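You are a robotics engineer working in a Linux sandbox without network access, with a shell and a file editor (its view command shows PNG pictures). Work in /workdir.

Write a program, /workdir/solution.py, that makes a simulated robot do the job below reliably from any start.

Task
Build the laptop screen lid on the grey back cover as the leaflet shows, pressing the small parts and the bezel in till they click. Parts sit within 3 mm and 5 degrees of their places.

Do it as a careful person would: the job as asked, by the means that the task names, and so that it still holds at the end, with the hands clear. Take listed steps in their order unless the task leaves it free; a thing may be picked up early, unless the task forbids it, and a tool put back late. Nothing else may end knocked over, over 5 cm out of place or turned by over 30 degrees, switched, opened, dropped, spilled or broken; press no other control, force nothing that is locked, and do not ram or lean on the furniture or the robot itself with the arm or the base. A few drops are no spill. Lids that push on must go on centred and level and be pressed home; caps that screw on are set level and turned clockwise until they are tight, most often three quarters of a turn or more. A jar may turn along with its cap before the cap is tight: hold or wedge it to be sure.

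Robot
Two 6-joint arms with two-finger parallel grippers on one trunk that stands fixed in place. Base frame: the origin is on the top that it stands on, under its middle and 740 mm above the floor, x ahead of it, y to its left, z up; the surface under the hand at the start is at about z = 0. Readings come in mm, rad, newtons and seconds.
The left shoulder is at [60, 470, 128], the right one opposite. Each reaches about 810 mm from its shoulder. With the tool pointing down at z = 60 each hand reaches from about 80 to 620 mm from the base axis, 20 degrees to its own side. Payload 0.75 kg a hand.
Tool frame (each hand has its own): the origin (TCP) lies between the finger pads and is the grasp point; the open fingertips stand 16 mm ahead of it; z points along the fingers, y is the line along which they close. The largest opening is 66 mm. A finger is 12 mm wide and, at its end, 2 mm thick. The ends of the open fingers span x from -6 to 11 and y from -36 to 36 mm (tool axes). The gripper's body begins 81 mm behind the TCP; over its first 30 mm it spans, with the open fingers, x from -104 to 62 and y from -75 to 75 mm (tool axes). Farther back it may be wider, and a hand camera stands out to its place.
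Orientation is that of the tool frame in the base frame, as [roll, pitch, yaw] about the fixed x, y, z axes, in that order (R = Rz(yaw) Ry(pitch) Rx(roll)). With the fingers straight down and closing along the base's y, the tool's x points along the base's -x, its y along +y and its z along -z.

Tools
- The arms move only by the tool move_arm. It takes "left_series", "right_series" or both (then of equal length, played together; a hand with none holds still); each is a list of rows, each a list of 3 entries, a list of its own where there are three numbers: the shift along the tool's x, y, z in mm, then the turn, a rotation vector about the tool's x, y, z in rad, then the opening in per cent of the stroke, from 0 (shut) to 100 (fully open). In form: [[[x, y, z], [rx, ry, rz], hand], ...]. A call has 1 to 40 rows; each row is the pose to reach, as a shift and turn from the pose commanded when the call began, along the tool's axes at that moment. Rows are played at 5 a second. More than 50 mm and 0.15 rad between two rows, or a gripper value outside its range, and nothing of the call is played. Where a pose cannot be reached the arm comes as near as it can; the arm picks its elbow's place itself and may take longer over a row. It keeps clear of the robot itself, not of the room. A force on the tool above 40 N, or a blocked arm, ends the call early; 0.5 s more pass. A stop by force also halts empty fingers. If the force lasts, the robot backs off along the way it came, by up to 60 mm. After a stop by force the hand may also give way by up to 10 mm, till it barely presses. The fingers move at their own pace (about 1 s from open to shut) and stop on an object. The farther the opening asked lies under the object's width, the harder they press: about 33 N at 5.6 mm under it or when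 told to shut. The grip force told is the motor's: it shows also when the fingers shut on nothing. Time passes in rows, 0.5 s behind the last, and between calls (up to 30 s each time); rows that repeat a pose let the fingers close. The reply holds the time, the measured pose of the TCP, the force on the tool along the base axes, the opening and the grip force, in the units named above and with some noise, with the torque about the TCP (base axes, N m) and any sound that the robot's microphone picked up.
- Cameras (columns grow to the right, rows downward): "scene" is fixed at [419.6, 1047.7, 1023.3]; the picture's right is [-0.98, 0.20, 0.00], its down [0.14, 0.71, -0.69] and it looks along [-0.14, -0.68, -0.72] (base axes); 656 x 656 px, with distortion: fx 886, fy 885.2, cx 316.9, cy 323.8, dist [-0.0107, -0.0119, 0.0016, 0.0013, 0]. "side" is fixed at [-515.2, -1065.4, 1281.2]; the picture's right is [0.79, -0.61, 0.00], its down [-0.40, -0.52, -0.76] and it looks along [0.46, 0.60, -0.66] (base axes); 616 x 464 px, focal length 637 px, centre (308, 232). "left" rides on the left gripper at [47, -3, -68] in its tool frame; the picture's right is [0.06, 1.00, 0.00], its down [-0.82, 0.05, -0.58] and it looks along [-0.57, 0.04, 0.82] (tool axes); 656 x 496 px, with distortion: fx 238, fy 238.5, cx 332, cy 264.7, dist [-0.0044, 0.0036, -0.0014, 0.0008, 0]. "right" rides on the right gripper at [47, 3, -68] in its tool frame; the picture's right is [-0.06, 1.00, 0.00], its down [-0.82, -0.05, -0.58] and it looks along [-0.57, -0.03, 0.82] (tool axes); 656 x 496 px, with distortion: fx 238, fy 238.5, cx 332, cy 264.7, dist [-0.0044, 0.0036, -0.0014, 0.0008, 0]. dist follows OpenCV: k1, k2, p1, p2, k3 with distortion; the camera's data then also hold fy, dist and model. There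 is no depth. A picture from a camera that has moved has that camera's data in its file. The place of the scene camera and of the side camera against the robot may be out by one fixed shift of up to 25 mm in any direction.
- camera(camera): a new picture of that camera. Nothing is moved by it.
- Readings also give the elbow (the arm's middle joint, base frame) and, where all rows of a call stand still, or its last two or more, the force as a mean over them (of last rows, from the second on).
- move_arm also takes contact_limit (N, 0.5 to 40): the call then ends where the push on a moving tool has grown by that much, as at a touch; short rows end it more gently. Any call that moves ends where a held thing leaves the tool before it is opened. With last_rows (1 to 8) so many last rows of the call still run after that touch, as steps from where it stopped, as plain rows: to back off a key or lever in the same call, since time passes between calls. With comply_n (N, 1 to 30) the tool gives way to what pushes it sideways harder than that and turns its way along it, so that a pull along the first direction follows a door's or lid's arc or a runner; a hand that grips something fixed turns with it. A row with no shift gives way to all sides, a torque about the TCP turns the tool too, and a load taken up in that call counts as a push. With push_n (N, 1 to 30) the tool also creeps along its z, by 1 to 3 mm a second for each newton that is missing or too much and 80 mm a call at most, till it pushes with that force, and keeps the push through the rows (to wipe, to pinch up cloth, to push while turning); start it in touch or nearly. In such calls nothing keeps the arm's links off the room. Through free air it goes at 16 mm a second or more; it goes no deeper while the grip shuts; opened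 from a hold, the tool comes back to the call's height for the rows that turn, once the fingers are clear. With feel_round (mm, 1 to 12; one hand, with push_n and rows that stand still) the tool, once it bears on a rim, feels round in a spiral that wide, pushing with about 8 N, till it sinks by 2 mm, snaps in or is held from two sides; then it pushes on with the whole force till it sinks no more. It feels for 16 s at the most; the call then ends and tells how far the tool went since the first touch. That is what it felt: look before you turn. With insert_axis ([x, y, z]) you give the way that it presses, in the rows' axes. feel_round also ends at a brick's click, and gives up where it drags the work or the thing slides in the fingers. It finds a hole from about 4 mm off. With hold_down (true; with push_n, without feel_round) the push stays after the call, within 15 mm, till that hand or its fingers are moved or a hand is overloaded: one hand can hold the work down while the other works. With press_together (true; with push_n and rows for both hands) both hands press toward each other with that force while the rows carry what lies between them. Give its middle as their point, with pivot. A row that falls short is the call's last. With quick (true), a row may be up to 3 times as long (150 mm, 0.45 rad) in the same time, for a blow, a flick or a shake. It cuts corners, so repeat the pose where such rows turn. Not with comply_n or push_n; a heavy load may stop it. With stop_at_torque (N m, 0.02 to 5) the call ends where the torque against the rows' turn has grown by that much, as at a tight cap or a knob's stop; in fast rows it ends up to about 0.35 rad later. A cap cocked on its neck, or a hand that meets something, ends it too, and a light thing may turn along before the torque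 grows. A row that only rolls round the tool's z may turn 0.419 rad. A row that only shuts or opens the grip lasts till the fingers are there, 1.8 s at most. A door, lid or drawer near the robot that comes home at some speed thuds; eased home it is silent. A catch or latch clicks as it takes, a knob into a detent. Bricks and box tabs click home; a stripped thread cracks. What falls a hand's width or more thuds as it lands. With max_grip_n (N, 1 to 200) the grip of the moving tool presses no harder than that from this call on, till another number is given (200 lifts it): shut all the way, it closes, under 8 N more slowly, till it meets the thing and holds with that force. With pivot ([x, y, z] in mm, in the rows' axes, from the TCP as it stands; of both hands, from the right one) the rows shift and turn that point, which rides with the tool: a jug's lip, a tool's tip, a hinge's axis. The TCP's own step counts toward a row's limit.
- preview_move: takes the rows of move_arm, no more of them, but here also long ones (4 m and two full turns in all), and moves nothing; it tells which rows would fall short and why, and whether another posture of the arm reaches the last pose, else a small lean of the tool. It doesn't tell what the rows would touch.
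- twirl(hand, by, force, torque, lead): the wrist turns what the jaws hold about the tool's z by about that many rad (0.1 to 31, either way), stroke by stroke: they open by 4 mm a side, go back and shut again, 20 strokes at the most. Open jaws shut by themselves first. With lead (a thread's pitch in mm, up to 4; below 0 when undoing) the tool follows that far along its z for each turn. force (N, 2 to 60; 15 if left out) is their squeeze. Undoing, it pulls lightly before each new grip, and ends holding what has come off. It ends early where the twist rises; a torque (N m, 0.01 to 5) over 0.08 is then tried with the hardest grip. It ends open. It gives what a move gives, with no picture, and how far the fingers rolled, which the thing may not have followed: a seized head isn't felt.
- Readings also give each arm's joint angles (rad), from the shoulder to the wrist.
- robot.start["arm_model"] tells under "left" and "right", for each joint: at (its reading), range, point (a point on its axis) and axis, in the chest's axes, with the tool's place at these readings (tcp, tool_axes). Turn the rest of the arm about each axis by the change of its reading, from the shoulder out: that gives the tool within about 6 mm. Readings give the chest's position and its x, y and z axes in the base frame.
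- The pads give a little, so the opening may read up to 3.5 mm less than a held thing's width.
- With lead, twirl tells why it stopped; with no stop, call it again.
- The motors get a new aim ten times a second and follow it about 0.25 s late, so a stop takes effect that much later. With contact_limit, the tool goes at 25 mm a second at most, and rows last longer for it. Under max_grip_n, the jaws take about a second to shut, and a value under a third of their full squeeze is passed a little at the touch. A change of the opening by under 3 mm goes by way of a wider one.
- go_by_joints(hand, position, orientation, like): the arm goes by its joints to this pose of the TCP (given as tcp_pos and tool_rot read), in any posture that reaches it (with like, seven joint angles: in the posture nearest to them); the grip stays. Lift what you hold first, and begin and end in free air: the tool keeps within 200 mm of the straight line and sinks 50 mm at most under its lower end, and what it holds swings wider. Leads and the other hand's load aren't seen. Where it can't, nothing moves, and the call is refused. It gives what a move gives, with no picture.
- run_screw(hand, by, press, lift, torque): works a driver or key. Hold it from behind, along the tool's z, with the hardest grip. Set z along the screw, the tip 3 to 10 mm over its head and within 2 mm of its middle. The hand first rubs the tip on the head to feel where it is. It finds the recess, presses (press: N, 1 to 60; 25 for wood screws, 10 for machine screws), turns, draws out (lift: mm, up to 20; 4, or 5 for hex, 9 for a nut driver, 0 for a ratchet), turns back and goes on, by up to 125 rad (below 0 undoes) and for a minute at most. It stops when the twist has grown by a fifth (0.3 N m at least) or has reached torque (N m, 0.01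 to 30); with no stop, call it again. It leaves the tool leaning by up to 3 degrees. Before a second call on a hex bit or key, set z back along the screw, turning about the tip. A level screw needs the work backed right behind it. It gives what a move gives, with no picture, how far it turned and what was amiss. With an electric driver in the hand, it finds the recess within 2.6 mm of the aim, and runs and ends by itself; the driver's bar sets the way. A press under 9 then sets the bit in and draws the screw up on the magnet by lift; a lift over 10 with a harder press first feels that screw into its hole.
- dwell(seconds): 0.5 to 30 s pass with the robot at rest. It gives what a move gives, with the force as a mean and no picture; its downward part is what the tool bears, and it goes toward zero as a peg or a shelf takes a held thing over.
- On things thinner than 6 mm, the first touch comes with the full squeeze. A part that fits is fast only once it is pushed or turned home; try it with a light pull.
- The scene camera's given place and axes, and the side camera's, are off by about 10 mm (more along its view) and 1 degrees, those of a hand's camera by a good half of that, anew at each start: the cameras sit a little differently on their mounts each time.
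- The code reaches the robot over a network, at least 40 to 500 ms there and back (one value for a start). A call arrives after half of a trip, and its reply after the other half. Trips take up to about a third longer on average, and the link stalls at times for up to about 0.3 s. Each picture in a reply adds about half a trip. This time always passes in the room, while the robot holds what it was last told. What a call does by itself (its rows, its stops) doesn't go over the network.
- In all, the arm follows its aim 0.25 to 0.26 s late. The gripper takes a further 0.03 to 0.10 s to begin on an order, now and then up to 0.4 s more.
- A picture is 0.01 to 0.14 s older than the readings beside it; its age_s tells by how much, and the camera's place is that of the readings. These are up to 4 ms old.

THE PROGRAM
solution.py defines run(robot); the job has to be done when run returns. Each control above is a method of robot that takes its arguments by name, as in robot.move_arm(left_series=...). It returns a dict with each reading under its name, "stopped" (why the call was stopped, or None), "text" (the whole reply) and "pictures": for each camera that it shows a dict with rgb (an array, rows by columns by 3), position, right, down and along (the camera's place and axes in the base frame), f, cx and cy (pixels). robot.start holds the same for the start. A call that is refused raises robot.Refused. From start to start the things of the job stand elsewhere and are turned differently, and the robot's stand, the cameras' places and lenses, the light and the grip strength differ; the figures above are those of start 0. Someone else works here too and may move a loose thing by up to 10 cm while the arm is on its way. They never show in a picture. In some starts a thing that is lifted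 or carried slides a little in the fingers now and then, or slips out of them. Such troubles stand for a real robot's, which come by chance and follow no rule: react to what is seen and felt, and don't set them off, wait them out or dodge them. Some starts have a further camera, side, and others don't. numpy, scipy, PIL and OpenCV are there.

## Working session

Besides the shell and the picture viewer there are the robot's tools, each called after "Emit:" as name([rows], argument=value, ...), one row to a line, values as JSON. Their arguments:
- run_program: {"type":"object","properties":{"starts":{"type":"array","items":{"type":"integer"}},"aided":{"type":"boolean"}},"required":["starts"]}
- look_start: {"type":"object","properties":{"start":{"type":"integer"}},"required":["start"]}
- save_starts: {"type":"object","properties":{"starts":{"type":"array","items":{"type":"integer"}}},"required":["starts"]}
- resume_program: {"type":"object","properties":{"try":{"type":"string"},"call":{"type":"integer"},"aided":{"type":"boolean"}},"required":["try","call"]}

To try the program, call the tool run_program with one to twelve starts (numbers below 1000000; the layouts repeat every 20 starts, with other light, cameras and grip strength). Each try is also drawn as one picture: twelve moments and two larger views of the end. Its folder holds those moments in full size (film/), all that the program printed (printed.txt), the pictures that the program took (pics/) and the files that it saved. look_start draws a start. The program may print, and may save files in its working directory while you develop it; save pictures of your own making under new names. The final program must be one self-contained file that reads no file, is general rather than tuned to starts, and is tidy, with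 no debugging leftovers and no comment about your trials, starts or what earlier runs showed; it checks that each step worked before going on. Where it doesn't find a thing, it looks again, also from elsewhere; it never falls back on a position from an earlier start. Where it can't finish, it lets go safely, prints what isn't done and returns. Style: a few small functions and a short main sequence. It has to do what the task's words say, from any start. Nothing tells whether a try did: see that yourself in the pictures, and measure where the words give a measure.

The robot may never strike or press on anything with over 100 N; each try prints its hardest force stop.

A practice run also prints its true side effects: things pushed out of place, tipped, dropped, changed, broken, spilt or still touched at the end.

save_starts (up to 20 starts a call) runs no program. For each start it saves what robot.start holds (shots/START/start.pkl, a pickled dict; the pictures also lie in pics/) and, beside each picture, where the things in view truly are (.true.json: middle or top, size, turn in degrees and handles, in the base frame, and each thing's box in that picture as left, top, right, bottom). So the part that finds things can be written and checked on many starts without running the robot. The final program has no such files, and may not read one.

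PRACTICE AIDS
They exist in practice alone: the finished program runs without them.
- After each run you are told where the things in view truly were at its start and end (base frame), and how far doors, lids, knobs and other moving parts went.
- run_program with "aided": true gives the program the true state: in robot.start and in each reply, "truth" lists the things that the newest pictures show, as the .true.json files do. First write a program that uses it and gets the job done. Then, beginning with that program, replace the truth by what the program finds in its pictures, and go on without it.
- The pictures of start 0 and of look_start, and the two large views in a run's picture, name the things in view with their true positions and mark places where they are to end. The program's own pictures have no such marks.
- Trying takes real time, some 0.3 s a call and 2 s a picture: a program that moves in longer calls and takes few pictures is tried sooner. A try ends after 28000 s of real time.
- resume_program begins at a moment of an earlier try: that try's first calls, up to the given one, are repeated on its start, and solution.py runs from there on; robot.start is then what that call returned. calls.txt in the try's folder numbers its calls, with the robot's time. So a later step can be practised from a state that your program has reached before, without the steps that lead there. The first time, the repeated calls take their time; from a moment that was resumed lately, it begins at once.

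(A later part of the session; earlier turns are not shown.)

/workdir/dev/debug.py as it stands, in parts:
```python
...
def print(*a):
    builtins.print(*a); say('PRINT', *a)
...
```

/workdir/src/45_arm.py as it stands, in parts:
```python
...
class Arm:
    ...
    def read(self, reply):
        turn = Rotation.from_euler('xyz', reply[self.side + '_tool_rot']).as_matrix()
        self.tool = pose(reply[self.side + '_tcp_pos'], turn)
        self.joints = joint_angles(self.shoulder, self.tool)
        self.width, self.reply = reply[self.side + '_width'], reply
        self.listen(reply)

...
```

```bash
cd /workdir && cat src/30_fit.py; sed -n 1,175p src/50_search.py
```

```text
# ---------------------------------------------------------------- fitting box models to pictures

class Shape:
    """A rigid thing made of boxes (x0, x1, y0, y1, z0, z1, colour), with points along their edges.

    The boxes in rounded stand for round parts: they hide things but have no edges. The rings
    (x, y, z, radius) are round holes in top faces.
    """

    def __init__(self, boxes, spacing=1., rounded=(), rings=()):
        every = list(boxes) + list(rounded)
        self.low = np.array([[min(b[0:2]), min(b[2:4]), min(b[4:6])] for b in every], 'f4')
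        self.high = np.array([[max(b[0:2]), max(b[2:4]), max(b[4:6])] for b in every], 'f4')
        self.colours = np.array([b[6] for b in every], float)
        self.size = (self.high.max(0) - self.low.min(0)).astype(float)
        edges = []
        for low, high in zip(self.low[:len(boxes)], self.high):
            for side in itertools.product((-1, 0, 1), repeat=3):
                if side.count(0) == 1:
                    along = np.array(side) == 0
                    count = int(((high - low) @ along - 1) / spacing)
                    middle = (low + high + (high - low) * side) / 2
                    edges.append([(middle + (k - (count - 1) / 2) * spacing * along, along * spacing, side)
                                  for k in range(count)])
        for (*centre, radius), quarter in itertools.product(rings, range(4)):
            turns = [rot_z(np.pi / 2 * (quarter + k / 3)) for k in range(3)]
            edges.append([(centre + turn[:, 0] * radius, turn[:, 1] * radius / 2, UP) for turn in turns])
        self.points, self.along, self.sides = np.array(sum(edges, []), float).transpose(1, 0, 2)
        self.edge_numbers = np.repeat(np.arange(len(edges)), [len(edge) for edge in edges])

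    def cast(self, eye, rays):
        """For rays in the shape's frame: the distance to the first box, its index and its face's axis."""
        scale = 1 / np.where(abs(rays) < 1e-9, 1e-9, rays).astype('f4')
        enter, leave = [], []
        for axis in range(3):
            a = np.outer(scale[:, axis], self.low[:, axis] - np.float32(eye[axis]))
            b = np.outer(scale[:, axis], self.high[:, axis] - np.float32(eye[axis]))
            enter.append(np.minimum(a, b))
            leave.append(np.maximum(a, b))
        near = np.maximum.reduce(enter)
        near[(near > np.minimum.reduce(leave)) | (near < 0)] = np.inf
        every, box = np.arange(len(rays)), near.argmin(1)
        return near[every, box], box, np.argmax([e[every, box] for e in enter], 0)

    def distances(self, points, axes=3):
        """How far the points are from the shape; with two axes, as seen from above."""
        points = points[:, None, :axes]
        beyond = np.maximum(np.maximum(self.low[:, :axes] - points, points - self.high[:, :axes]), 0)
        return np.sqrt((beyond * beyond).sum(2).min(1))


def trace(bodies, eye, rays):
    """What each ray meets among the (shape, pose) bodies: distance, colour (-1: nothing), face axis."""
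    distance, colour, face = np.full(len(rays), np.inf), np.full((len(rays), 3), -1.), np.full(len(rays), 2)
    for shape, frame in bodies:
        far, box, axis = shape.cast(carry(inv(frame), eye), rays @ frame[:3, :3])
        nearer = far < distance
        distance[nearer], colour[nearer], face[nearer] = far[nearer], shape.colours[box[nearer]], axis[nearer]
    return distance, colour, face


Edges = collections.namedtuple('Edges', 'points along colour_steps weights numbers')


def visible_edges(view, bodies, others=()):
    """The edge points of the bodies that should show in the view, among the other bodies."""
    eye = view.camera[:3, 3]
    parts = []
    for index, (shape, frame) in enumerate(bodies):
        facing = ((carry(inv(frame), eye) - shape.points) * shape.sides > 0).any(1)
        parts.append((carry(frame, shape.points[facing]), shape.along[facing] @ frame[:3, :3].T,
                      shape.edge_numbers[facing] * len(bodies) + index, abs(shape.sides[facing]).sum(1) == 1))
    points, along, numbers, ring = map(np.concatenate, zip(*parts))
    scene = list(bodies) + list(others)
    keep = view.shows(points)
    keep[keep] = trace(scene, eye, points[keep] - eye)[0] > .997
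    points, along, numbers, ring = points[keep], along[keep], numbers[keep], ring[keep]
    pixels, normals, lengths = view.edge_normals(points, along)
    _, before, face_before = trace(scene, eye, view.rays(pixels - 1.2 * normals))
    _, after, face_after = trace(scene, eye, view.rays(pixels + 1.2 * normals))
    unlike = (before != after).any(1) | ring
    step = after * np.where(face_after == 2, 1, .7)[:, None] - before * np.where(face_before == 2, 1, .7)[:, None]
    step[~unlike | (before[:, 0] < 0) | (after[:, 0] < 0) | (norm(step, axis=1) < 40)] = 0
    weights = np.minimum(lengths / 3, 1) * np.where(unlike, 1, .4)
    keep = unlike | (face_before != face_after)
    return Edges(points[keep], along[keep], step[keep], weights[keep], numbers[keep])


def edge_candidates(view, pixels, normals, steps, reach):
    """The strongest edges across each point, within reach pixels: their offsets and strengths (0 to 1)."""
    offsets = np.arange(-reach - 1.5, reach + 1.6, .5)
    where = (pixels[:, None] + offsets[None, :, None] * normals[:, None]).astype('f4')
    profile = cv2.remap(view.smooth, where, None, cv2.INTER_LINEAR)
    free = cv2.remap(view.free, where, None, cv2.INTER_NEAREST)
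    change = profile[:, 4:] - profile[:, :-4]
    size = norm(change, axis=2)
    agrees = np.einsum('nsc,nc->ns', change, steps) >= .2 * size * norm(steps, axis=1)[:, None]
    a, b, c = size[:, :-2], size[:, 1:-1], size[:, 2:]
    contrast = np.maximum(b - view.grain, 0) / (profile[:, 3:-3].mean(2) + 25)
    strength = contrast ** 2 / (contrast ** 2 + .01) * ((b > a) & (b >= c) & agrees[:, 1:-1]) * free[:, 3:-3]
    exact = offsets[3:-3] + np.clip(.25 * (a - c) / np.minimum(a - 2 * b + c, -1e-6), -.5, .5)
    best = np.argsort(-strength, 1)[:, :5]
    return np.take_along_axis(exact, best, 1), np.take_along_axis(strength, best, 1)


Fit = collections.namedtuple('Fit', 'motion score support spread')


def fit_edges(view, edges_after, pivot, spread, reaches, step):
    """The motion, from step on, that lays a model's edges, as edges_after(motion) gives them, on the picture's.

    A spread is the covariance of a motion (3 shifts, 3 turns about the pivot). The score is the share
    of the edge points that were found, the support their number.
    """
    prior = inv(spread)
    for reach in reaches:
        motion = nudge(step, pivot)
        edges = edges_after(motion)
        if len(edges.points) < 6:
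            return Fit(np.eye(4), 0., 0., spread)
        pixels, normals, _ = view.edge_normals(edges.points, edges.along)
        offsets, strengths = edge_candidates(view, pixels, normals, edges.colour_steps, reach)
        at_rest = carry(inv(motion), edges.points)
        for blur in np.geomspace(reach / 2, max(reach / 7, .55), 8):
            points = carry(nudge(step, pivot), at_rest)
            misses = offsets - ((view.project(points) - pixels) * normals).sum(1)[:, None]
            likely = strengths * np.exp(-.5 * (misses / blur) ** 2)
            total = likely.sum(1) + 1e-12
            trust = edges.weights * total / (total + .1)
            # The points of one edge share its error, so a long edge counts for little more than a short one.
            trust /= (1 + np.bincount(edges.numbers, trust)[edges.numbers] / (10 * blur ** 2)) * (blur ** 2 + .5)
            slopes = view.edge_slopes(points, normals)
            jacobian = np.c_[slopes, np.cross(points - pivot - step[:3], slopes)]
            information = jacobian.T @ (jacobian * trust[:, None]) + prior
            pull = jacobian.T @ (trust * (likely * misses).sum(1) / total) - prior @ step
            change = np.linalg.solve(information, pull)
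            step = np.r_[step[:3] + change[:3], rot_vector(rot(change[3:]) @ rot(step[3:]))]
    support = edges.weights @ (strengths * np.exp(-.5 * (misses / .8) ** 2)).max(1)
    return Fit(nudge(step, pivot), support / edges.weights.sum(), support, inv(information))


def best_fit(view, edges_after, pivot, spread, tries=1, reaches=(12, 6, 3)):
    """The best of several fits: the first half start anywhere in the spread, the others near the best so far."""
    def step_of(fit):
        return difference(fit.motion @ pose(pivot), pose(pivot))

    def merit(fit):
        return fit.score - .004 * step_of(fit) @ inv(spread) @ step_of(fit)

    dice = np.random.default_rng(0)
    best = fit_edges(view, edges_after, pivot, spread, reaches, np.zeros(6))
    for number in range(1, tries):
        step = np.linalg.cholesky(spread) @ dice.normal(size=6)
        fit = fit_edges(view, edges_after, pivot, spread, reaches, step / 2 + step_of(best) if number > tries / 2 else step)
        if merit(fit) > merit(best) + .01 and fit.support > best.support * .7:
            best = fit
    return best


def fit_bodies(view, bodies, others, pivot, spread, tries=1, reaches=(12, 6, 3)):
    """The common motion of the (shape, pose) bodies that lays them on the picture."""
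    def edges_after(motion):
        return visible_edges(view, [(shape, motion @ frame) for shape, frame in bodies], others)
    return best_fit(view, edges_after, pivot, spread, tries, reaches)


class Thing:
    """A thing's pose, the covariance of that pose and how clearly it was recognised. It serves as a body."""

    def __init__(self, kind, frame, spread=spread_of(3, 1, .01, .05), clarity=1.):
        self.kind, self.shape, self.pose, self.spread, self.clarity = kind, SHAPES[kind], frame, spread, clarity

    def __iter__(self):
        return iter((self.shape, self.pose))

    @property
    def place(self):
        return self.pose[:3, 3]

    def points(self, count=40):
        return carry(self.pose, self.shape.points[::max(len(self.shape.points) // count, 1)])

    def footprint(self):
        """Points all over the ground that it covers."""
        grid = np.mgrid[-160:160:8, -160:160:8, 0:1].reshape(3, -1).T
        return carry(self.pose, grid[self.shape.distances(grid, 2) < 4])

    def gaps(self, points):
        """How far the points lie from it, as seen from above."""
        return self.shape.distances(carry(inv(self.pose), points), 2)

    def spans(self, points, margin):
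        """Whether the points lie within its outer bounds, as seen from above."""
        points = carry(inv(self.pose), points)
        return ((points > self.shape.low.min(0) - margin) & (points < self.shape.high.max(0) + margin))[:, :2].all(1)

    def loosen(self, spread, pivot):
        """Allows for a further motion about the pivot with that covariance."""
        effect = np.eye(6)
        effect[:3, 3:] = np.cross(np.eye(3), pivot - self.place)
        self.spread = self.spread + effect @ spread @ effect.T

    def measure(self, view, others, tries=2, reaches=(12, 6, 3), least=.4):
        """Fits it to the view, and takes the new pose if the fit scores at least that much."""
        fit = fit_bodies(view, [self], [body for body in others if body is not self], self.place, self.spread, tries, reaches)
        #> before = self.pose
        if fit.score >= least:
            self.pose, self.spread = fit.motion @ self.pose, fit.spread
        #> if least: note_measure(self, view, fit, before)
        return fit
# ---------------------------------------------------------------- searching pictures for things

ANY = (-180, 180)
# hue (degrees), saturation and brightness against the ground, and the least score of a sighting
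LOOKS = {
    'left hinge': (ANY, (0, .3), (-.6, 9), .2), 'right hinge': (ANY, (0, .3), (-.6, 9), .2),
    'aerial': ((5, 62), (.2, 1), ANY, .2), 'microphone': ((-50, -7.5), (.3, 1), ANY, .25),
    'webcam': (ANY, (0, 1), ANY, .28), 'catch': ((28, 66), (.22, 1), ANY, .3),
    'clip': (ANY, (0, .2), (.15, 9), .43), 'cap': (ANY, (0, .55), (-9, -.1), .36),
    'bumper': ((-7.5, 11), (.35, 1), ANY, .2),
    'long bar': (ANY, (0, .22), (.1, 9), .2), 'short bar': (ANY, (0, .22), (.1, 9), .42),
}


class TopView:
    """A view as from straight above: rows run along x and columns along y, scale mm apart, at one height.

    Cells that the fingers or the hiding bodies cover are not free.
    """

    def __init__(self, view, height, scale, hiding):
        eye, ray = view.camera[:3, 3], view.rays(view.centre[None] * [1, .8])[0]
        above = max(eye[2] - height, 40)
        half = min(1.15 * above, 400)
        self.scale, self.corner = scale, np.r_[eye[:2] + ray[:2] * above / max(-ray[2], .3) - half, height]
        self.cells = np.indices((int(2 * half / scale),) * 2).transpose(1, 2, 0)
        self.places = self.corner + self.cells @ np.eye(2, 3) * scale
        pixels = view.project(self.places).astype('f4')
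        blurred = cv2.GaussianBlur(view.smooth, (0, 0), .35 * scale * view.focal[0] / above)
        self.rgb = cv2.remap(blurred, pixels, None, cv2.INTER_LINEAR, borderMode=cv2.BORDER_REPLICATE)
        self.free = cv2.erode(cv2.remap(view.free, pixels, None, cv2.INTER_NEAREST), np.ones((3, 3), 'u1'))
        for shape, frame in hiding:
            for low, high in zip(shape.low - [4, 4, 0], shape.high + [4, 4, 0]):
                rays = carry(frame, list(itertools.product(*zip(low, high)))) - eye
                shadow = (eye + rays * above / np.maximum(-rays[:, 2:], 5) - self.corner) / scale
                cv2.fillConvexPoly(self.free, cv2.convexHull(shadow[:, 1::-1].round().astype('i4')), 0)
        slopes = cv2.Sobel(self.rgb, -1, 0, 1) + 1j * cv2.Sobel(self.rgb, -1, 1, 0)
        edges = np.square(slopes / (self.rgb.mean(2, keepdims=True) + 25)).sum(2)
        # complex numbers whose size tells how clear an edge is, and whose angle is twice its normal's
        self.edges = edges / (abs(edges) + .35) * self.free

    def clutter(self):
        """The cells where edges meet at an angle: things have corners, the borders of mats run straight."""
        real, imaginary, size = (cv2.blur(part, (11, 11)) for part in (self.edges.real, self.edges.imag, abs(self.edges)))
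        return size - np.hypot(real, imaginary) > .1

    def contrasts(self):
        """For each cell: how clearly it stands out from the ground round it (0 to 1), and how much brighter it is."""
        neutral = 255 * (self.cells.sum(2, keepdims=True) % 2)
        ground = cv2.medianBlur(np.where(self.free[..., None], self.rgb, neutral).astype('u1'), 41)
        change = np.log((self.rgb + 15) / (ground.astype('f4') + 15))
        brightness = change.mean(2)
        contrast = np.hypot(brightness, 1.5 * norm(change - brightness[..., None], axis=2))
        return np.clip((contrast - .07) / .14, 0, 1) * self.free, brightness


@functools.lru_cache(None)
def outline(kind, scale):
    """The edge points that a thing shows from straight above, and the directions of its edges there."""
    blank = {'rgb': np.zeros((400, 400, 3)), 'f': 5000 / scale, 'cx': 200, 'cy': 200}
    edges = visible_edges(View(blank, pose((0, 0, 5000), rot_x(np.pi))), [(SHAPES[kind], np.eye(4))])
    return edges.points, np.arctan2(edges.along[:, 1], edges.along[:, 0])


def match_large(view, kind, hiding, height, yaws):
    """The best (score, pose) matches of a large thing's outline in the view, if its underside is at that height."""
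    points, directions = outline(kind, 4.)
    top = TopView(view, height + np.median(points[:, 2]), 4., hiding)
    half = int(norm(points, axis=1).max() / top.scale) + 3
    best, best_yaw = np.zeros(top.free.shape, 'f4'), np.zeros(top.free.shape)
    for yaw in yaws:
        cells = (points @ rot_z(yaw).T / top.scale + half).round().astype(int)
        stencil = np.zeros((2 * half + 1,) * 2, 'c8')
        np.add.at(stencil, (cells[:, 0], cells[:, 1]), -np.exp(2j * (yaw + directions)) / len(cells))
        layers = (top.edges.real, stencil.real), (top.edges.imag, stencil.imag), (top.free / np.float32(-4), abs(stencil))
        score = sum(cv2.filter2D(layer, -1, weights, borderType=cv2.BORDER_CONSTANT) for layer, weights in layers)
        best_yaw[score > best] = yaw
        best = np.maximum(best, score)
    peaks = (best == cv2.dilate(best, np.ones((9, 9)))) & (best > .03)
    matches = sorted(zip(best[peaks], top.places[peaks], best_yaw[peaks]), key=lambda match: -match[0])
    return [(score, flat(*place[:2], height, yaw)) for score, place, yaw in matches[:2]]


def find_large(views, kind, hiding):
    """The sighting of the nest, the panel or the bezel that the views bear out best, as {thing: view}, or else {}."""
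    height, yaws, turns, least = ((0, np.arange(-20, 21, 2.5), [0], .45) if kind == 'nest' else
                                  (12, np.arange(0, 180, 3), [0, np.pi], .62))

    def sighting(frame, view):
        thing = Thing(kind, frame, spread_of(6, 8, .05, .04))
        fit = thing.measure(view, hiding, 4, (16, 8, 4, 3), 0)
        #> say('  large', kind, view.n, round(fit.score, 2), round(fit.support), showp(thing.pose))
        thing.clarity = (fit.score - least + .1) * np.sqrt(fit.support)
        return thing, fit.score > least and fit.support > 120

    def evidence(thing):
        others = [view for view in views if view is not found[thing] and view.shows(thing.points()).mean() > .3]
        return thing.clarity + sum(max(sighting(thing.pose, view)[0].clarity, 0) for view in others)

    matches = [(*match, view) for view in views for match in match_large(view, kind, hiding, height, rad(yaws))]
    found = {}
    for (_, frame, view), turn in itertools.product(sorted(matches, key=lambda match: -match[0])[:5], turns):
        thing, good = sighting(frame @ flat(0, 0, 0, turn), view)
        if good:
            found[thing] = view
    return {thing: found[thing] for thing in sorted(found, key=evidence)[-1:]}


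@functools.lru_cache(None)
def small_stencil(kind):
    """Some points inside a small thing and on its outline, with the directions there. A hinge's arm counts less."""
    shape, dice = SHAPES[kind], np.random.default_rng(0)
    points, directions = outline(kind, 1.5)
    anywhere = dice.uniform(shape.low.min(0), shape.high.max(0), (2000, 3))
    weights = np.maximum(norm(points, axis=1), 35 if 'hinge' in kind else 200) ** -2
    chosen = dice.choice(len(points), 70, len(points) < 70, weights / weights.sum())
    return anywhere[shape.distances(anywhere, 2) == 0][:30], points[chosen], directions[chosen]


def match_small(top, kind, likeness):
    """The best (score, pose) matches of a small thing, at the cells whose colour is like its own."""
    inside, rim, directions = small_stencil(kind)
    likely = (cv2.blur(likeness, (3, 3) if kind in SMALL_PARTS else (7, 7)) > .55) & (top.cells.sum(2) % 2 == 0)
    centres, places, likeness = np.flatnonzero(likely)[:, None], top.places[likely], likeness + .4 * (top.free == 0)
    yaws = np.arange(0, 2 * np.pi if 'hinge' in kind else np.pi, max(3 / SHAPES[kind].size[1], .04))
    scores = []
    for yaw in yaws:
        on_rim, within = (centres + (points @ rot_z(yaw).T / top.scale).round().astype(int) @ [len(likely), 1, 0]
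                          for points in (rim, inside))
        agreement = (top.edges.take(on_rim, mode='clip') @ -np.exp(-2j * (yaw + directions)).astype('c8')).real
        scores.append(agreement / len(rim) * likeness.take(within, mode='clip').mean(1))
    best, best_yaw, matches = np.max(scores, 0), yaws[np.argmax(scores, 0)], []
    while len(matches) < 3 and best.max(initial=0) > LOOKS[kind][3]:
        frame = flat(*places[best.argmax(), :2], 0, best_yaw[best.argmax()])
        matches.append((best.max(), frame))
        best = best * (Thing(kind, frame).gaps(places) > 8)
    return matches


def come_to_rest(thing, supports, eye):
    """Slides a thing seen at the bench's height toward the eye, till it lies on the supports."""
    sky = thing.place + 5000 * UP
    height = 5000 * (1 - np.median(np.minimum(trace(supports, sky, thing.points() * [1, 1, 0] - sky)[0], 1)))
    thing.pose = pose((eye - thing.place) * height / eye[2]) @ thing.pose


def find_small(view, kinds, hiding, others, allowed, supports=()):
    """The things of these kinds that the view shows at the allowed places, on the bench or on the supports."""
    top = TopView(view, 5, 1.5, hiding)
    stands_out, brightness = top.contrasts()
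    stands_out *= allowed(top.places.reshape(-1, 3)).reshape(stands_out.shape)
    hue, saturation, _ = cv2.split(cv2.cvtColor(top.rgb / 255, cv2.COLOR_RGB2HSV))
    found = []
    for kind in kinds:
        likeness, (*ranges, least) = stands_out, LOOKS[kind]
        for values, (low, high) in zip((wrap(hue, 360), saturation, brightness), ranges):
            likeness = likeness * (values >= low) * (values <= high)
        if 'hinge' in kind:  # it may mirror the bench so well that only its holes and rims stand out
            likeness = cv2.dilate(likeness, np.ones((9, 9)))
        for score, frame in match_small(top, kind, likeness):
            thing = Thing(kind, frame, spread_of(3, .7, .005, .06))
            come_to_rest(thing, supports, view.camera[:3, 3])
            thing.clarity = score * thing.measure(view, others, 1, (6, 3), 0).score / least
            found += [thing] * bool(thing.clarity > 1)
    return found
```

```bash
cd /workdir && python3 - <<'E'
import glob,re,collections
n=0;c=collections.defaultdict(list)
for d in sorted(glob.glob('runs/0*')):
    try: t=open(d+'/out.txt').read().splitlines()
    except: continue
    if not any('===== bumper' in l for l in t) and not any('===== cap' in l for l in t): continue
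    if not any('===== left hinge' in l for l in t): continue
    n+=1;k=None;last=-99
    for i,l in enumerate(t):
        m=re.search(r'===== (.*)',l)
        if m:k=m.group(1)
        if 'left the tool' in l and i-last>3:
            c[k].append(d[5:].replace('_start',':'));last=i
print(n)
for k,v in c.items(): print(k,len(v),' '.join(v))
E
for d in runs/035_* runs/037_*; do echo "$d $(grep -c 'left the tool' $d/printed.txt)"; done | grep -v ' 0$'; cat src/65_survey.py | sed -n 1,200p | grep -n "def " 
```

```text
103
right hinge right [-20.5   0.    2.5   0.    0.  180. ] [ 253.9 -112.2   11.5    0.     0.   180. ] 1 011:28
left hinge 5 015:3 015:3 022:81 025:107 036:207
webcam 1 015:3
bezel 25 017:0 017:0 017:0 017:1 019:70 022:80 022:80 022:88 024:100 024:101 024:101 024:95 024:95 024:95 025:109 028:122 034:126 034:126 034:130 034:131 034:131 034:131 036:210 036:210 036:214
right hinge 1 022:80
clip 1 022:83
runs/035_start201 1
runs/035_start203 2
runs/035_start207 2
runs/035_start211 1
runs/037_start315 1
11:def sweep(bench, arm, offset=0., roll=0.):
22:def find_nest(bench, arm, shots):
39:def calibrate(bench, arm, shots=()):
55:def find_leaflet(bench, views):
64:def get_to_know(bench):
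82:def view_from_above(bench, place, height=230., number=0):
101:def follow_clues(bench, kind, count=1):
103:    def missing():
113:def look_over(bench):
123:def look_everywhere(bench, kind, sign):
```

```bash
cd /workdir && cat src/42_room.py; sed -n 64,140p src/65_survey.py; cat dev/build.sh; ls dev; sed -n 1,200p dev/ontop.py
```

```text
# ---------------------------------------------------------------- the room that the robot takes up

def rod(start, end, radius):
    """Balls (x, y, z, radius) along a line."""
    count = int(norm(np.subtract(end, start)) / radius) + 2
    return np.c_[np.linspace(start, end, count), np.full(count, radius)]


def carry_balls(frame, balls):
    return np.c_[carry(frame, balls[:, :3]), balls[:, 3]]


@functools.lru_cache(None)
def finger_balls(opening):
    """Balls that fill the fingers, in the tips' frame."""
    balls = []
    for z, s in itertools.product((.9, 3, 6, 10, 15, 22, 31, 43), BOTH):
        radius = .75 + .16 * z
        balls += [(x, s * (opening / 2 + .1 * z + radius), z, radius)
                  for x in np.linspace(radius - 5 - .2 * z, 5 + .37 * z - radius, 5)]
    return np.array(balls)


HAND_BALLS = np.vstack([rod((x, -58, 114), (x, 58, 114), 20) for x in (-18, 18)] + [
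    rod((2, -40, 68), (2, 40, 68), 24), rod((-52, 0, 98), (-45, 0, 125), 25), rod((45, 0, 124), (82, 0, 124), 28),
    rod((45, 0, 142), (70, 0, 142), 26), rod((0, 0, 160), (0, 0, 216), 45)])
MAST_BALLS = np.vstack([rod((0, 0, 0), (0, 0, 65), 50), rod((0, 0, 90), (-220, 0, 520), 25)])


def link_balls(shoulder, joints):
    """Balls that fill the forearm and the upper arm."""
    places = joint_frames(shoulder, joints)[1]
    return np.vstack([rod((places[1] + places[2]) / 2, places[2], 42), rod(places[2], places[3], 36)])


def base_balls(shoulder):
    foot = shoulder * [1, 1, 0]
    rim = [[*(foot + rot_z(angle) @ [95, 0, 0]), 25] for angle in np.arange(0, 6.28, .26)]
    return np.vstack([rod(foot, shoulder - 20 * UP, 75), rod(foot, foot - [150, 0, 0], 68), rim])


def gap_to_bodies(balls, bodies):
    """The least distance from the balls to the (shape, pose) bodies."""
    return min([(shape.distances(carry(inv(frame), balls[:, :3])) - balls[:, 3]).min() for shape, frame in bodies],
               default=np.inf)


def gap_to_balls(balls, others):
    return (cdist(balls[:, :3], others[:, :3]) - balls[:, 3:] - others[:, 3]).min()
def get_to_know(bench):
    """Looks over the bench with both arms, calibrates them on the nest and notes what lies about."""
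    shots = {}
    for arm in bench.arms:
        arm.resync()
    for arm in bench.arms:
        shots[arm] = sweep(bench, arm)
        arm.mount = find_mount([picture for picture, _ in shots[arm]], TIPS @ arm.mount, arm.width)
        find_nest(bench, arm, shots[arm])
        if not bench.sightings('panel'):
            bench.loose += find_large([arm.view(*shot) for shot in shots[arm]], 'panel', [])
        calibrate(bench, arm, shots[arm])
    views = [arm.view(*shot) for arm in bench.arms for shot in shots[arm]]
    find_leaflet(bench, views)
    bench.loose = []
    bench.notice(views)


def view_from_above(bench, place, height=230., number=0):
    """A view down on the place by the arm that gets the best one; each number looks from another side."""
    options = []
    for arm, roll, lean in itertools.product(bench.arms, (0, 1.3, -1.3, 2.6, -2.6), (0, .3, -.3)):
        bearing = np.arctan2(*(place - arm.shoulder)[1::-1])
        turn = rot_z(bearing + roll) @ rot_y(lean)
        eye = place * [1, 1, 0] + turn @ rot_y(-.2) @ UP * height
        tips = arm.calibration.tips(np.clip(arm.joints_for(pose(eye - turn @ arm.mount[:3, 3], turn)), LOWEST + .1, HIGHEST - .1))
        cost = norm((tips @ arm.mount)[:3, 3] - eye) / 15 + norm(place - arm.shoulder) / 200 + 3 * abs(lean)
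        cost += abs(roll - (0, 1.3, -1.3)[number % 3]) + max(25 - bench.clearance(arm, [arm.joints_for(tips)]), 0)
        options.append((cost, arm, tips))
    _, arm, tips = min(options, key=lambda option: option[0])
    arm.opening = WIDEST
    bench.go(arm, tips)
    view = bench.look(arm)
    bench.check_large(view)
    return view


def follow_clues(bench, kind, count=1):
    """Looks where things lay before, the latest first, till so many of that kind are seen beyond doubt."""
    def missing():
        return sum(thing.clarity > 1.5 for thing in bench.credible(kind)) < count

    while bench.clues and missing():
        place = bench.clues.pop()
        for number in range(3):
            if missing():
                bench.notice([view_from_above(bench, place, 300 if kind in LARGE else 250, number)])


def look_over(bench):
    """Finds the loose panel or bezel afresh if a move has failed beside it: it may lie otherwise than was thought."""
    for move, large in itertools.product(bench.failed[-1:], bench.sightings(*LARGE)):
        if large.gaps(move.origin[None, :3, 3])[0] < 80 and not bench.is_over_lid(large.place):
            views = [view_from_above(bench, large.place, 300, number) for number in range(2)]
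            for found in find_large(views, large.kind, bench.scenery):
                bench.strike_off(large)
                bench.loose.append(found)


def look_everywhere(bench, kind, sign):
    """Looks over the whole bench with the hands rolled to one side, from other places after each search in vain."""
    offset, roll = (8, 16, 2)[bench.searches % 3], sign * (.9 - .2 * bench.searches)
    for arm in bench.arms:
        if not bench.credible(kind):
            views = [arm.view(*shot) for shot in sweep(bench, arm, offset, roll)]
            for view in views:
                bench.check_large(view)
            bench.notice(views)
#!/bin/bash
# build.sh            -> final solution.py (debug lines '#> ' stripped)
# build.sh dev [more] -> debug lines on, dev/debug.py and more files appended
cd /workdir; python3 - "$@" <<'PY'
import sys,glob,re
dev=sys.argv[1:2]==['dev']
parts=[open(f).read().strip('\n') for f in sorted(glob.glob('src/*.py'))+(['dev/debug.py']+sys.argv[2:])*dev]
s='\n\n\n'.join(parts)+'\n'
s=s.replace('#> ','') if dev else re.sub(r'(?m)^ *#> .*\n','',s)
compile(s,'solution.py','exec');open('solution.py','w').write(s);print(s.count('\n'),'lines')
PY
B.py
R.py
S.py
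a1.py
at.py
ba.py
ba2.py
ba3.py
ba5c.pkl
bal.py
base0.py
base1.py
build.sh
cache
cal.py
cal5.pkl
cal5.py
cam_035_start201_328.npy
cam_035_start207_162.npy
cam_035_start207_164.npy
cam_035_start207_175.npy
cam_035_start207_177.npy
cam_035_start207_185.npy
cam_035_start207_193.npy
cam_035_start207_195.npy
cam_035_start207_197.npy
cam_035_start207_199.npy
cam_035_start207_202.npy
cam_035_start207_204.npy
cam_035_start207_206.npy
cam_035_start207_208.npy
cam_035_start207_216.npy
cam_035_start207_218.npy
cam_035_start207_221.npy
caps.py
ck.py
ck_out.py
cov.pkl
debug.py
dims.py
dims2.py
ed.py
edge0.py
edgestat.py
edgestat2.py
exp1.py
exp2.py
exp3.py
f.sh
fence.py
final_035.py
final_037.py
hinge.pkl
hinges.py
k.sh
kin.py
last.py
lib.py
lidtest.py
m_bezel.py
m_finger.py
m_hinge.py
m_panel.py
mont.py
new.py
o.sh
ontop.py
ontop2.py
ontop3.py
pairs.py
pops.sh
red.py
seated.py
sits.pkl
sits.py
sits2.py
sits3.py
slides.py
slips.py
snd.sh
survey.py
t.py
t_large.py
touchstat.py
u.py
v.py
vis0.py
where.py
x_pop.py
x_tilt.py
"replays find_on_top on pictures of an unaided run; cameras are found by the nest"
from B import *
def raw_view(run,n,b,width=66):
    f=glob.glob(f'/workdir/runs/{run}/pics/{n:03d}_*.png')[0];p=json.load(open(f[:-4]+'.json'));p['rgb']=cv2.imread(f)[:,:,::-1].copy()
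    arm=b.arms['right' in f];arm.width=width;v=arm.view(p);v.n=n
    cache=f'/workdir/dev/cam_{run}_{n}.npy'
    if os.path.exists(cache): v.camera=np.load(cache);return v
    v.camera=pose(p['position'],Rotation.from_matrix(np.array([p['right'],p['down'],p['along']]).T).as_matrix())
    nest=list(find_large([v],'nest',[]))
    if not nest:
        t=Thing('nest',b.nest.pose,spread_of(15,8,.05,.05));fit=t.measure(v,[],60,(30,16,8,4,3),0);nest=[t];print('fallback',fit.score,fit.support)
    nest=nest[0];nest.spread=spread_of(2,2,.01,.01);nest.measure(v,[],6)
    v.camera=b.nest.pose@inv(nest.pose)@v.camera;np.save(cache,v.camera);return v
if __name__=='__main__':
    b=load_bench('036_start207',1);b.loose=[];ims=[];names=[]
    for n in (175,193,195,197,202,204,206,218,221):
        v=raw_view('035_start207',n,b);L=b.find_on_top(v,'right hinge')
        print(n,[(showp(inv(b.nest.pose)@t.pose),round(t.clarity,2)) for t in L])
        im=bright(v.rgb.copy())
        for t in L: im=overlay(v,[tuple(t)],[],1,im)
        ims.append(im[:330]);names.append(str(n))
    wr('v',mont(ims,3,None,names))
```

```bash
cd /workdir && cat dev/debug.py | cut -c1-220; cat dev/B.py dev/R.py| cut -c1-220; cat dev/x_tilt.py | head -20; cat dev/ed.py; cp -r src dev/src_037
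```

```text
# ================================================================ development only
import pickle, time, traceback, os, sys, builtins
np.set_printoptions(suppress=True, precision=1, linewidth=200)
DBG = type('D', (), dict(out=None, calls=0, t=0., pic=0, truth={}, n=0, t0=time.time(), log=[]))
def say(*a):
    if DBG.out is None: DBG.out = open('out.txt', 'w')
    builtins.print(f'[{DBG.calls} {DBG.t:.0f}s]', *a, file=DBG.out, flush=True)
def print(*a):
    builtins.print(*a); say('PRINT', *a)
def show(d): return np.array2string(np.r_[d[:3], np.degrees(d[3:])], precision=1)
def showp(T): return show(np.r_[T[:3, 3], Rotation.from_matrix(T[:3, :3]).as_euler('xyz')])
class Logged:
    def __init__(s, r):
        s.r = r; s.start = dict(r.start); s.Refused = r.Refused; s.note(r.start)
        if r.start['t'] > 1: s.start['pictures'] = {k: dict(right=[1, 0, 0], down=[0, 1, 0], along=[0, 0, 1], position=[0, 0, 0]) for k in SIDES}
    def note(s, o):
        if o.get('truth'):
            for n in {t['name'] for t in o['truth']}:
                new = [t for t in o['truth'] if t['name'] == n]
                DBG.truth[n] = new + [t for t in DBG.truth.get(n, []) if all(norm(np.subtract(t['centre'], u['centre'])) > 3 for u in new)]
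            DBG.last = o['truth']
    def __getattr__(s, name):
        def call(**kw):
            o = getattr(s.r, name)(**kw); DBG.calls += 1; DBG.t = o.get('t', DBG.t); s.note(o)
            if name == 'camera': DBG.pic = DBG.calls; o['pictures'][kw['camera']]['n'] = DBG.calls
            extra = [l for l in o['text'].split('\n') if l and not l.startswith(('t:', 'left_', 'right_', 'chest ', 'left joints allow', 'right joints allow', 'stops so far'))]
            if extra and name != 'camera': say('  TEXT', ' | '.join(extra)[:400])
            return o
        return call
_view_init = View.__init__
def _vi(self, picture, camera): _view_init(self, picture, camera); self.n = picture.get('n', 0)
View.__init__ = _vi
def keep(label, view, bodies, **more):
    names = {id(s): k for k, s in SHAPES.items()}
    with open('fits.pkl', 'ab') as f:
        pickle.dump(dict(label=label, n=view.n, camera=view.camera.copy(), free=cv2.imencode('.png', view.free)[1], bodies=[(names.get(id(s)), T) for s, T in bodies], **more), f)
TRUE = {'aerial': 'copper aerial', 'microphone': 'pink microphone', 'webcam': 'green webcam board', 'catch': 'gold lid catch', 'clip': 'white wire clip', 'cap': 'hinge cap', 'bumper': 'red bumper',
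        'left hinge': 'left lid hinge', 'right hinge': 'right lid hinge', 'panel': 'new display panel', 'bezel': 'new black bezel', 'cover': 'grey back cover'}
def tpose(kind, t):
    T = flat(*t['centre'][:2], t['foot_top_z'][0], rad(t['yaw'] + 90))
    return T @ pose((-35, -4 if 'left' in kind else 4, 0)) if 'hinge' in kind else T
def true_cover():
    if not hasattr(DBG, 'cover') and TRUE['cover'] in DBG.truth: DBG.cover = flat(*DBG.truth[TRUE['cover']][0]['centre'][:2], 0)
    return getattr(DBG, 'cover', None)
def rel(T): return inv(DBG.bench.nest.pose) @ T if DBG.bench.nest else T
def note_measure(thing, view, fit, before):
    if fit.support > 0:
        say(' see', thing.kind, view.n, f'{fit.score:.2f}/{fit.support:.0f}', show(difference(fit.motion @ before, before)), showp(rel(thing.pose))); keep(thing.kind, view, [(thing.shape, fit.motion @ before)])
def note_fix(bench, arm, view, fit, tips):
    if fit.support > 0:
        say(' fix', arm.side, view.n, f'{fit.score:.2f}/{fit.support:.0f}', show(difference(inv(fit.motion) @ tips, tips)))
        keep('fix', view, [(t.shape, fit.motion @ t.pose) for t in [bench.nest] + bench.built], joints=arm.joints, side=arm.side, others=[(t.kind, t.pose) for t in bench.loose])
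def note_truth(bench, thing):
    if true_cover() is None: return
    L = [(inv(true_cover()) @ tpose(thing.kind, t), t) for t in DBG.last if t['name'] == TRUE[thing.kind]]
    if L:
        T, t = min(L, key=lambda e: norm((e[0] - rel(thing.pose))[:3, 3]))
        say(' TRUE', thing.kind, showp(T), 'tilt', t['tilt'], t['foot_top_z'], 'est-true', (rel(thing.pose) - T)[:3, 3], 'cover', [np.subtract(u['centre'][:2], DBG.cover[:2, 3]) for u in DBG.last if u['name'] == TRUE['co
def note_loose(bench, views):
    def err(t):
        if true_cover() is None or t.kind not in TRUE: return ''
        return '~%.0f' % min([norm((inv(true_cover()) @ tpose(t.kind, u) - rel(t.pose))[:2, 3]) for u in DBG.truth.get(TRUE[t.kind], [])], default=-1)
    say('loose', [v.n for v in views][:3], '; '.join(f'{t.kind} {rel(t.pose)[0, 3]:.0f},{rel(t.pose)[1, 3]:.0f} {t.clarity:.1f}{err(t)}' for t in sorted(bench.loose, key=lambda t: t.kind)))
    for v in views: keep('loose', v, [tuple(t) for t in bench.loose + bench.scenery])
def checkpoint(bench):
    th = lambda L: [(t.kind, t.pose, t.spread, t.clarity) for t in L]
    with open('check.pkl', 'ab') as f:
        pickle.dump(dict(call=DBG.calls, t=DBG.t, cover=true_cover(), nest=bench.nest.pose, loose=th(bench.loose), built=th(bench.built), scenery=th(bench.scenery),
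                         rest={k: v for k, v in vars(bench).items() if k not in ('arms', 'nest', 'hold', 'loose', 'built', 'scenery', 'failed', 'move')},
                         arms=[dict({k: v for k, v in vars(a).items() if k in ('local', 'bias', 'opening', 'commanded', 'mount', 'tool', 'joints', 'width')}, errors=a.calibration.errors, samples=a.calibration.samples) fo
CHECK = None
def restore(bench):
    if CHECK is None or bench.arms[0].robot.start['t'] < 1: return False
    import base64, zlib
    c = min(pickle.loads(zlib.decompress(base64.b64decode(CHECK))), key=lambda c: abs(c['t'] - bench.arms[0].robot.start['t'])); say('restored', c['call'], c['t'], bench.arms[0].robot.start['t'])
    DBG.calls = c['call']
    if c['cover'] is not None: DBG.cover = c['cover']
    bench.nest = Thing('nest', c['nest'])
    for k in ('loose', 'built', 'scenery'): setattr(bench, k, [Thing(*t) for t in c[k]])
    bench.sounds.clear(); c['rest'].pop('sounds'); vars(bench).update(c['rest'])
    for a, d in zip(bench.arms, c['arms']):
        say('pose now - then', show(difference(a.tool, d['tool'])))
        a.calibration.errors, a.calibration.samples = d.pop('errors'), d.pop('samples'); [d.pop(k) for k in ('tool', 'joints')]; vars(a).update(d)
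    return True
def finish(bench):
    pickle.dump(DBG.log, open('settle.pkl', 'wb'))
    say('END', bench.sounds, 'real', round(time.time() - DBG.t0), 'cpu', round(time.process_time()))
_gtk = get_to_know
def get_to_know(bench): restore(bench) or _gtk(bench)
import sys; sys.path.insert(0,'/workdir/dev')
from S import *
def load_bench(run,n):
    f=open(f'/workdir/runs/{run}/check.pkl','rb');L=[]
    while True:
        try: L.append(pickle.load(f))
        except EOFError: break
    c=[c for c in L if len(c['built'])==n][0]
    st=pickle.load(open(glob.glob('/workdir/shots/*/start.pkl')[0],'rb'))
    b=Bench(type('R',(),dict(start=st)));b.nest=Thing('nest',c['nest'])
    for k in ('loose','built','scenery'): setattr(b,k,[Thing(*t) for t in c[k]])
    for a,d in zip(b.arms,c['arms']):
        a.calibration.errors,a.calibration.samples=d.pop('errors'),d.pop('samples');vars(a).update(d)
    return b
if __name__=='__main__':
  for run in ('017_start0','017_start7','017_start9','017_start10','017_start12','017_start13'):
    for n,kind in ((9,'panel'),(10,'bezel')):
        b=load_bench(run,n);t=b.sightings(kind)[0];m=plan_move(b,t,free_seats(b,kind))
        m.arm.joints=m.arm.joints_for(pose(UP*25)@m.goal@m.grasp);h=b.other(m.arm);h.opening=WIDEST
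        p=side_view_pose(b,h);print(run,kind,m.arm.side,showp(m.grasp),showp(inv(b.nest.pose)@p),h.reaches(p),round(b.clearance(h,[h.joints_for(p)])),len(t.footprint()))
from S import *
TRUE = {'aerial': 'copper aerial', 'microphone': 'pink microphone', 'webcam': 'green webcam board', 'catch': 'gold lid catch', 'clip': 'white wire clip', 'cap': 'hinge cap', 'bumper': 'red bumper',
        'left hinge': 'left lid hinge', 'right hinge': 'right lid hinge', 'panel': 'new display panel', 'bezel': 'new black bezel', 'cover': 'grey back cover'}
def tpose(kind, t):
    T = flat(*t['centre'][:2], 0, rad(t['yaw'] + 90))
    if 'hinge' in kind: T = T @ pose((-35, -4 if 'left' in kind else 4, 0))
    if kind in ('panel', 'bezel'): T[2, 3] = t['centre'][2] - t['size'][2] / 2
    return T
class Rec:
    def __init__(s,k):
        s.run=f'01[23]_start{k}';r=pickle.load(open(rundir(s.run)+'/rec.pkl','rb'));s.start=r['start']
        s.start['pictures']={side:json.load(open(rundir(s.run)+f'/pics/000_{side}.json')) for side in SIDES}
        s.shots=[(tag,side,{**picture(s.run,n),'n':n},q) for tag,side,n,q,_ in r['shots']];s.truth={}
        for kind,name in TRUE.items():
            L=s.truth[kind]=[]
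            for t in r['truth']+sum([x[4] for x in r['shots']],[]):
                if t['name']==name and all(norm(tpose(kind,t)-T)>4 for T in L): L.append(tpose(kind,t))
        s.arms={side:Arm(s,side,collections.Counter()) for side in SIDES};f=f'/workdir/dev/cache/m{k}.pkl'
        if not os.path.exists(f): pickle.dump({side:find_mount([p for t,sd,p,q in s.shots if sd==side and t=='survey'],TIPS@A.mount,66) for side,A in s.arms.items()},open(f,'wb'))
        for side,m in pickle.load(open(f,'rb')).items(): s.arms[side].mount=m
    def views(s,tag='survey',side=None):
        out=[]
        for t,sd,p,q in s.shots:
            if tag in (t,None) and side in (sd,None): v=s.arms[sd].view(p,q);v.n=p['n'];out.append(v)
        return out
def Cal(k):
    r=Rec(k);r.cover,r.panel,errs=pickle.load(open(f'/workdir/dev/cache/c{k}.pkl','rb'))
    for s,e in errs.items(): r.arms[s].calibration.errors=e
    M=r.cover@inv(r.truth['cover'][0]);r.truth={k:[M@T for T in L] for k,L in r.truth.items()};return r
def mosaic(vs,scale=2.5,x=(-120,760),y=(-1000,1100)):
    X,Y=np.meshgrid(np.arange(x[1],x[0],-scale),np.arange(y[1],y[0],-scale),indexing='ij');P=np.dstack([X,Y,X*0]);im=np.zeros(P.shape,'u1');best=np.full(X.shape,1e9)
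    for v in vs:
        px=v.project(P).astype('f4');d=norm(P-v.camera[:3,3],axis=2);ok=(cv2.remap(v.free,px,None,0)>0)&(d<best)
        im[ok]=cv2.remap(v.rgb,px,None,1)[ok];best[ok]=d[ok]
    return im
def tr(bench, arm):
    arm.snapshot(); say('T', showp(arm.tips()), np.round(arm.joints, 2).tolist(), '; '.join(f"{t['centre']} {t['foot_top_z']} y{t['yaw']} t{t['tilt']}" for t in DBG.last if 'panel' in t['name']).replace('.0', ''), arm.reply[arm.side + '_force'], arm.reply[arm.side + '_wrist_torque'], arm.width)
def build(bench):
    get_to_know(bench)
    thing = bench.sightings('panel')[0]
    move = approach(bench, thing, free_seats(bench, thing)); pick(bench, move)
    arm = move.arm; follow = arm.follow; tr(bench, arm)
    def pieces(path, pace):
        for k in range(0, len(path), 3):
            follow(path[k:k + 3], pace); tr(bench, arm); arm.robot.camera(camera='scene')
    arm.follow = pieces
    carry_over(bench, move.goal, 25)
    arm.follow = follow
import glob
def _f(f): return glob.glob(f'/workdir/src/{f}*')[0] if '/' not in f else f
def sub(f,a,b,n=1):
    f=_f(f); s=open(f).read(); assert s.count(a)>=1 and (n==0 or s.count(a)==1),(f,a,s.count(a)); open(f,'w').write(s.replace(a,b))
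def between(f,a,b,new):
    f=_f(f); s=open(f).read(); i=s.index(a); j=s.index(b,i) if b else len(s); open(f,'w').write(s[:i]+new+s[j:])
```

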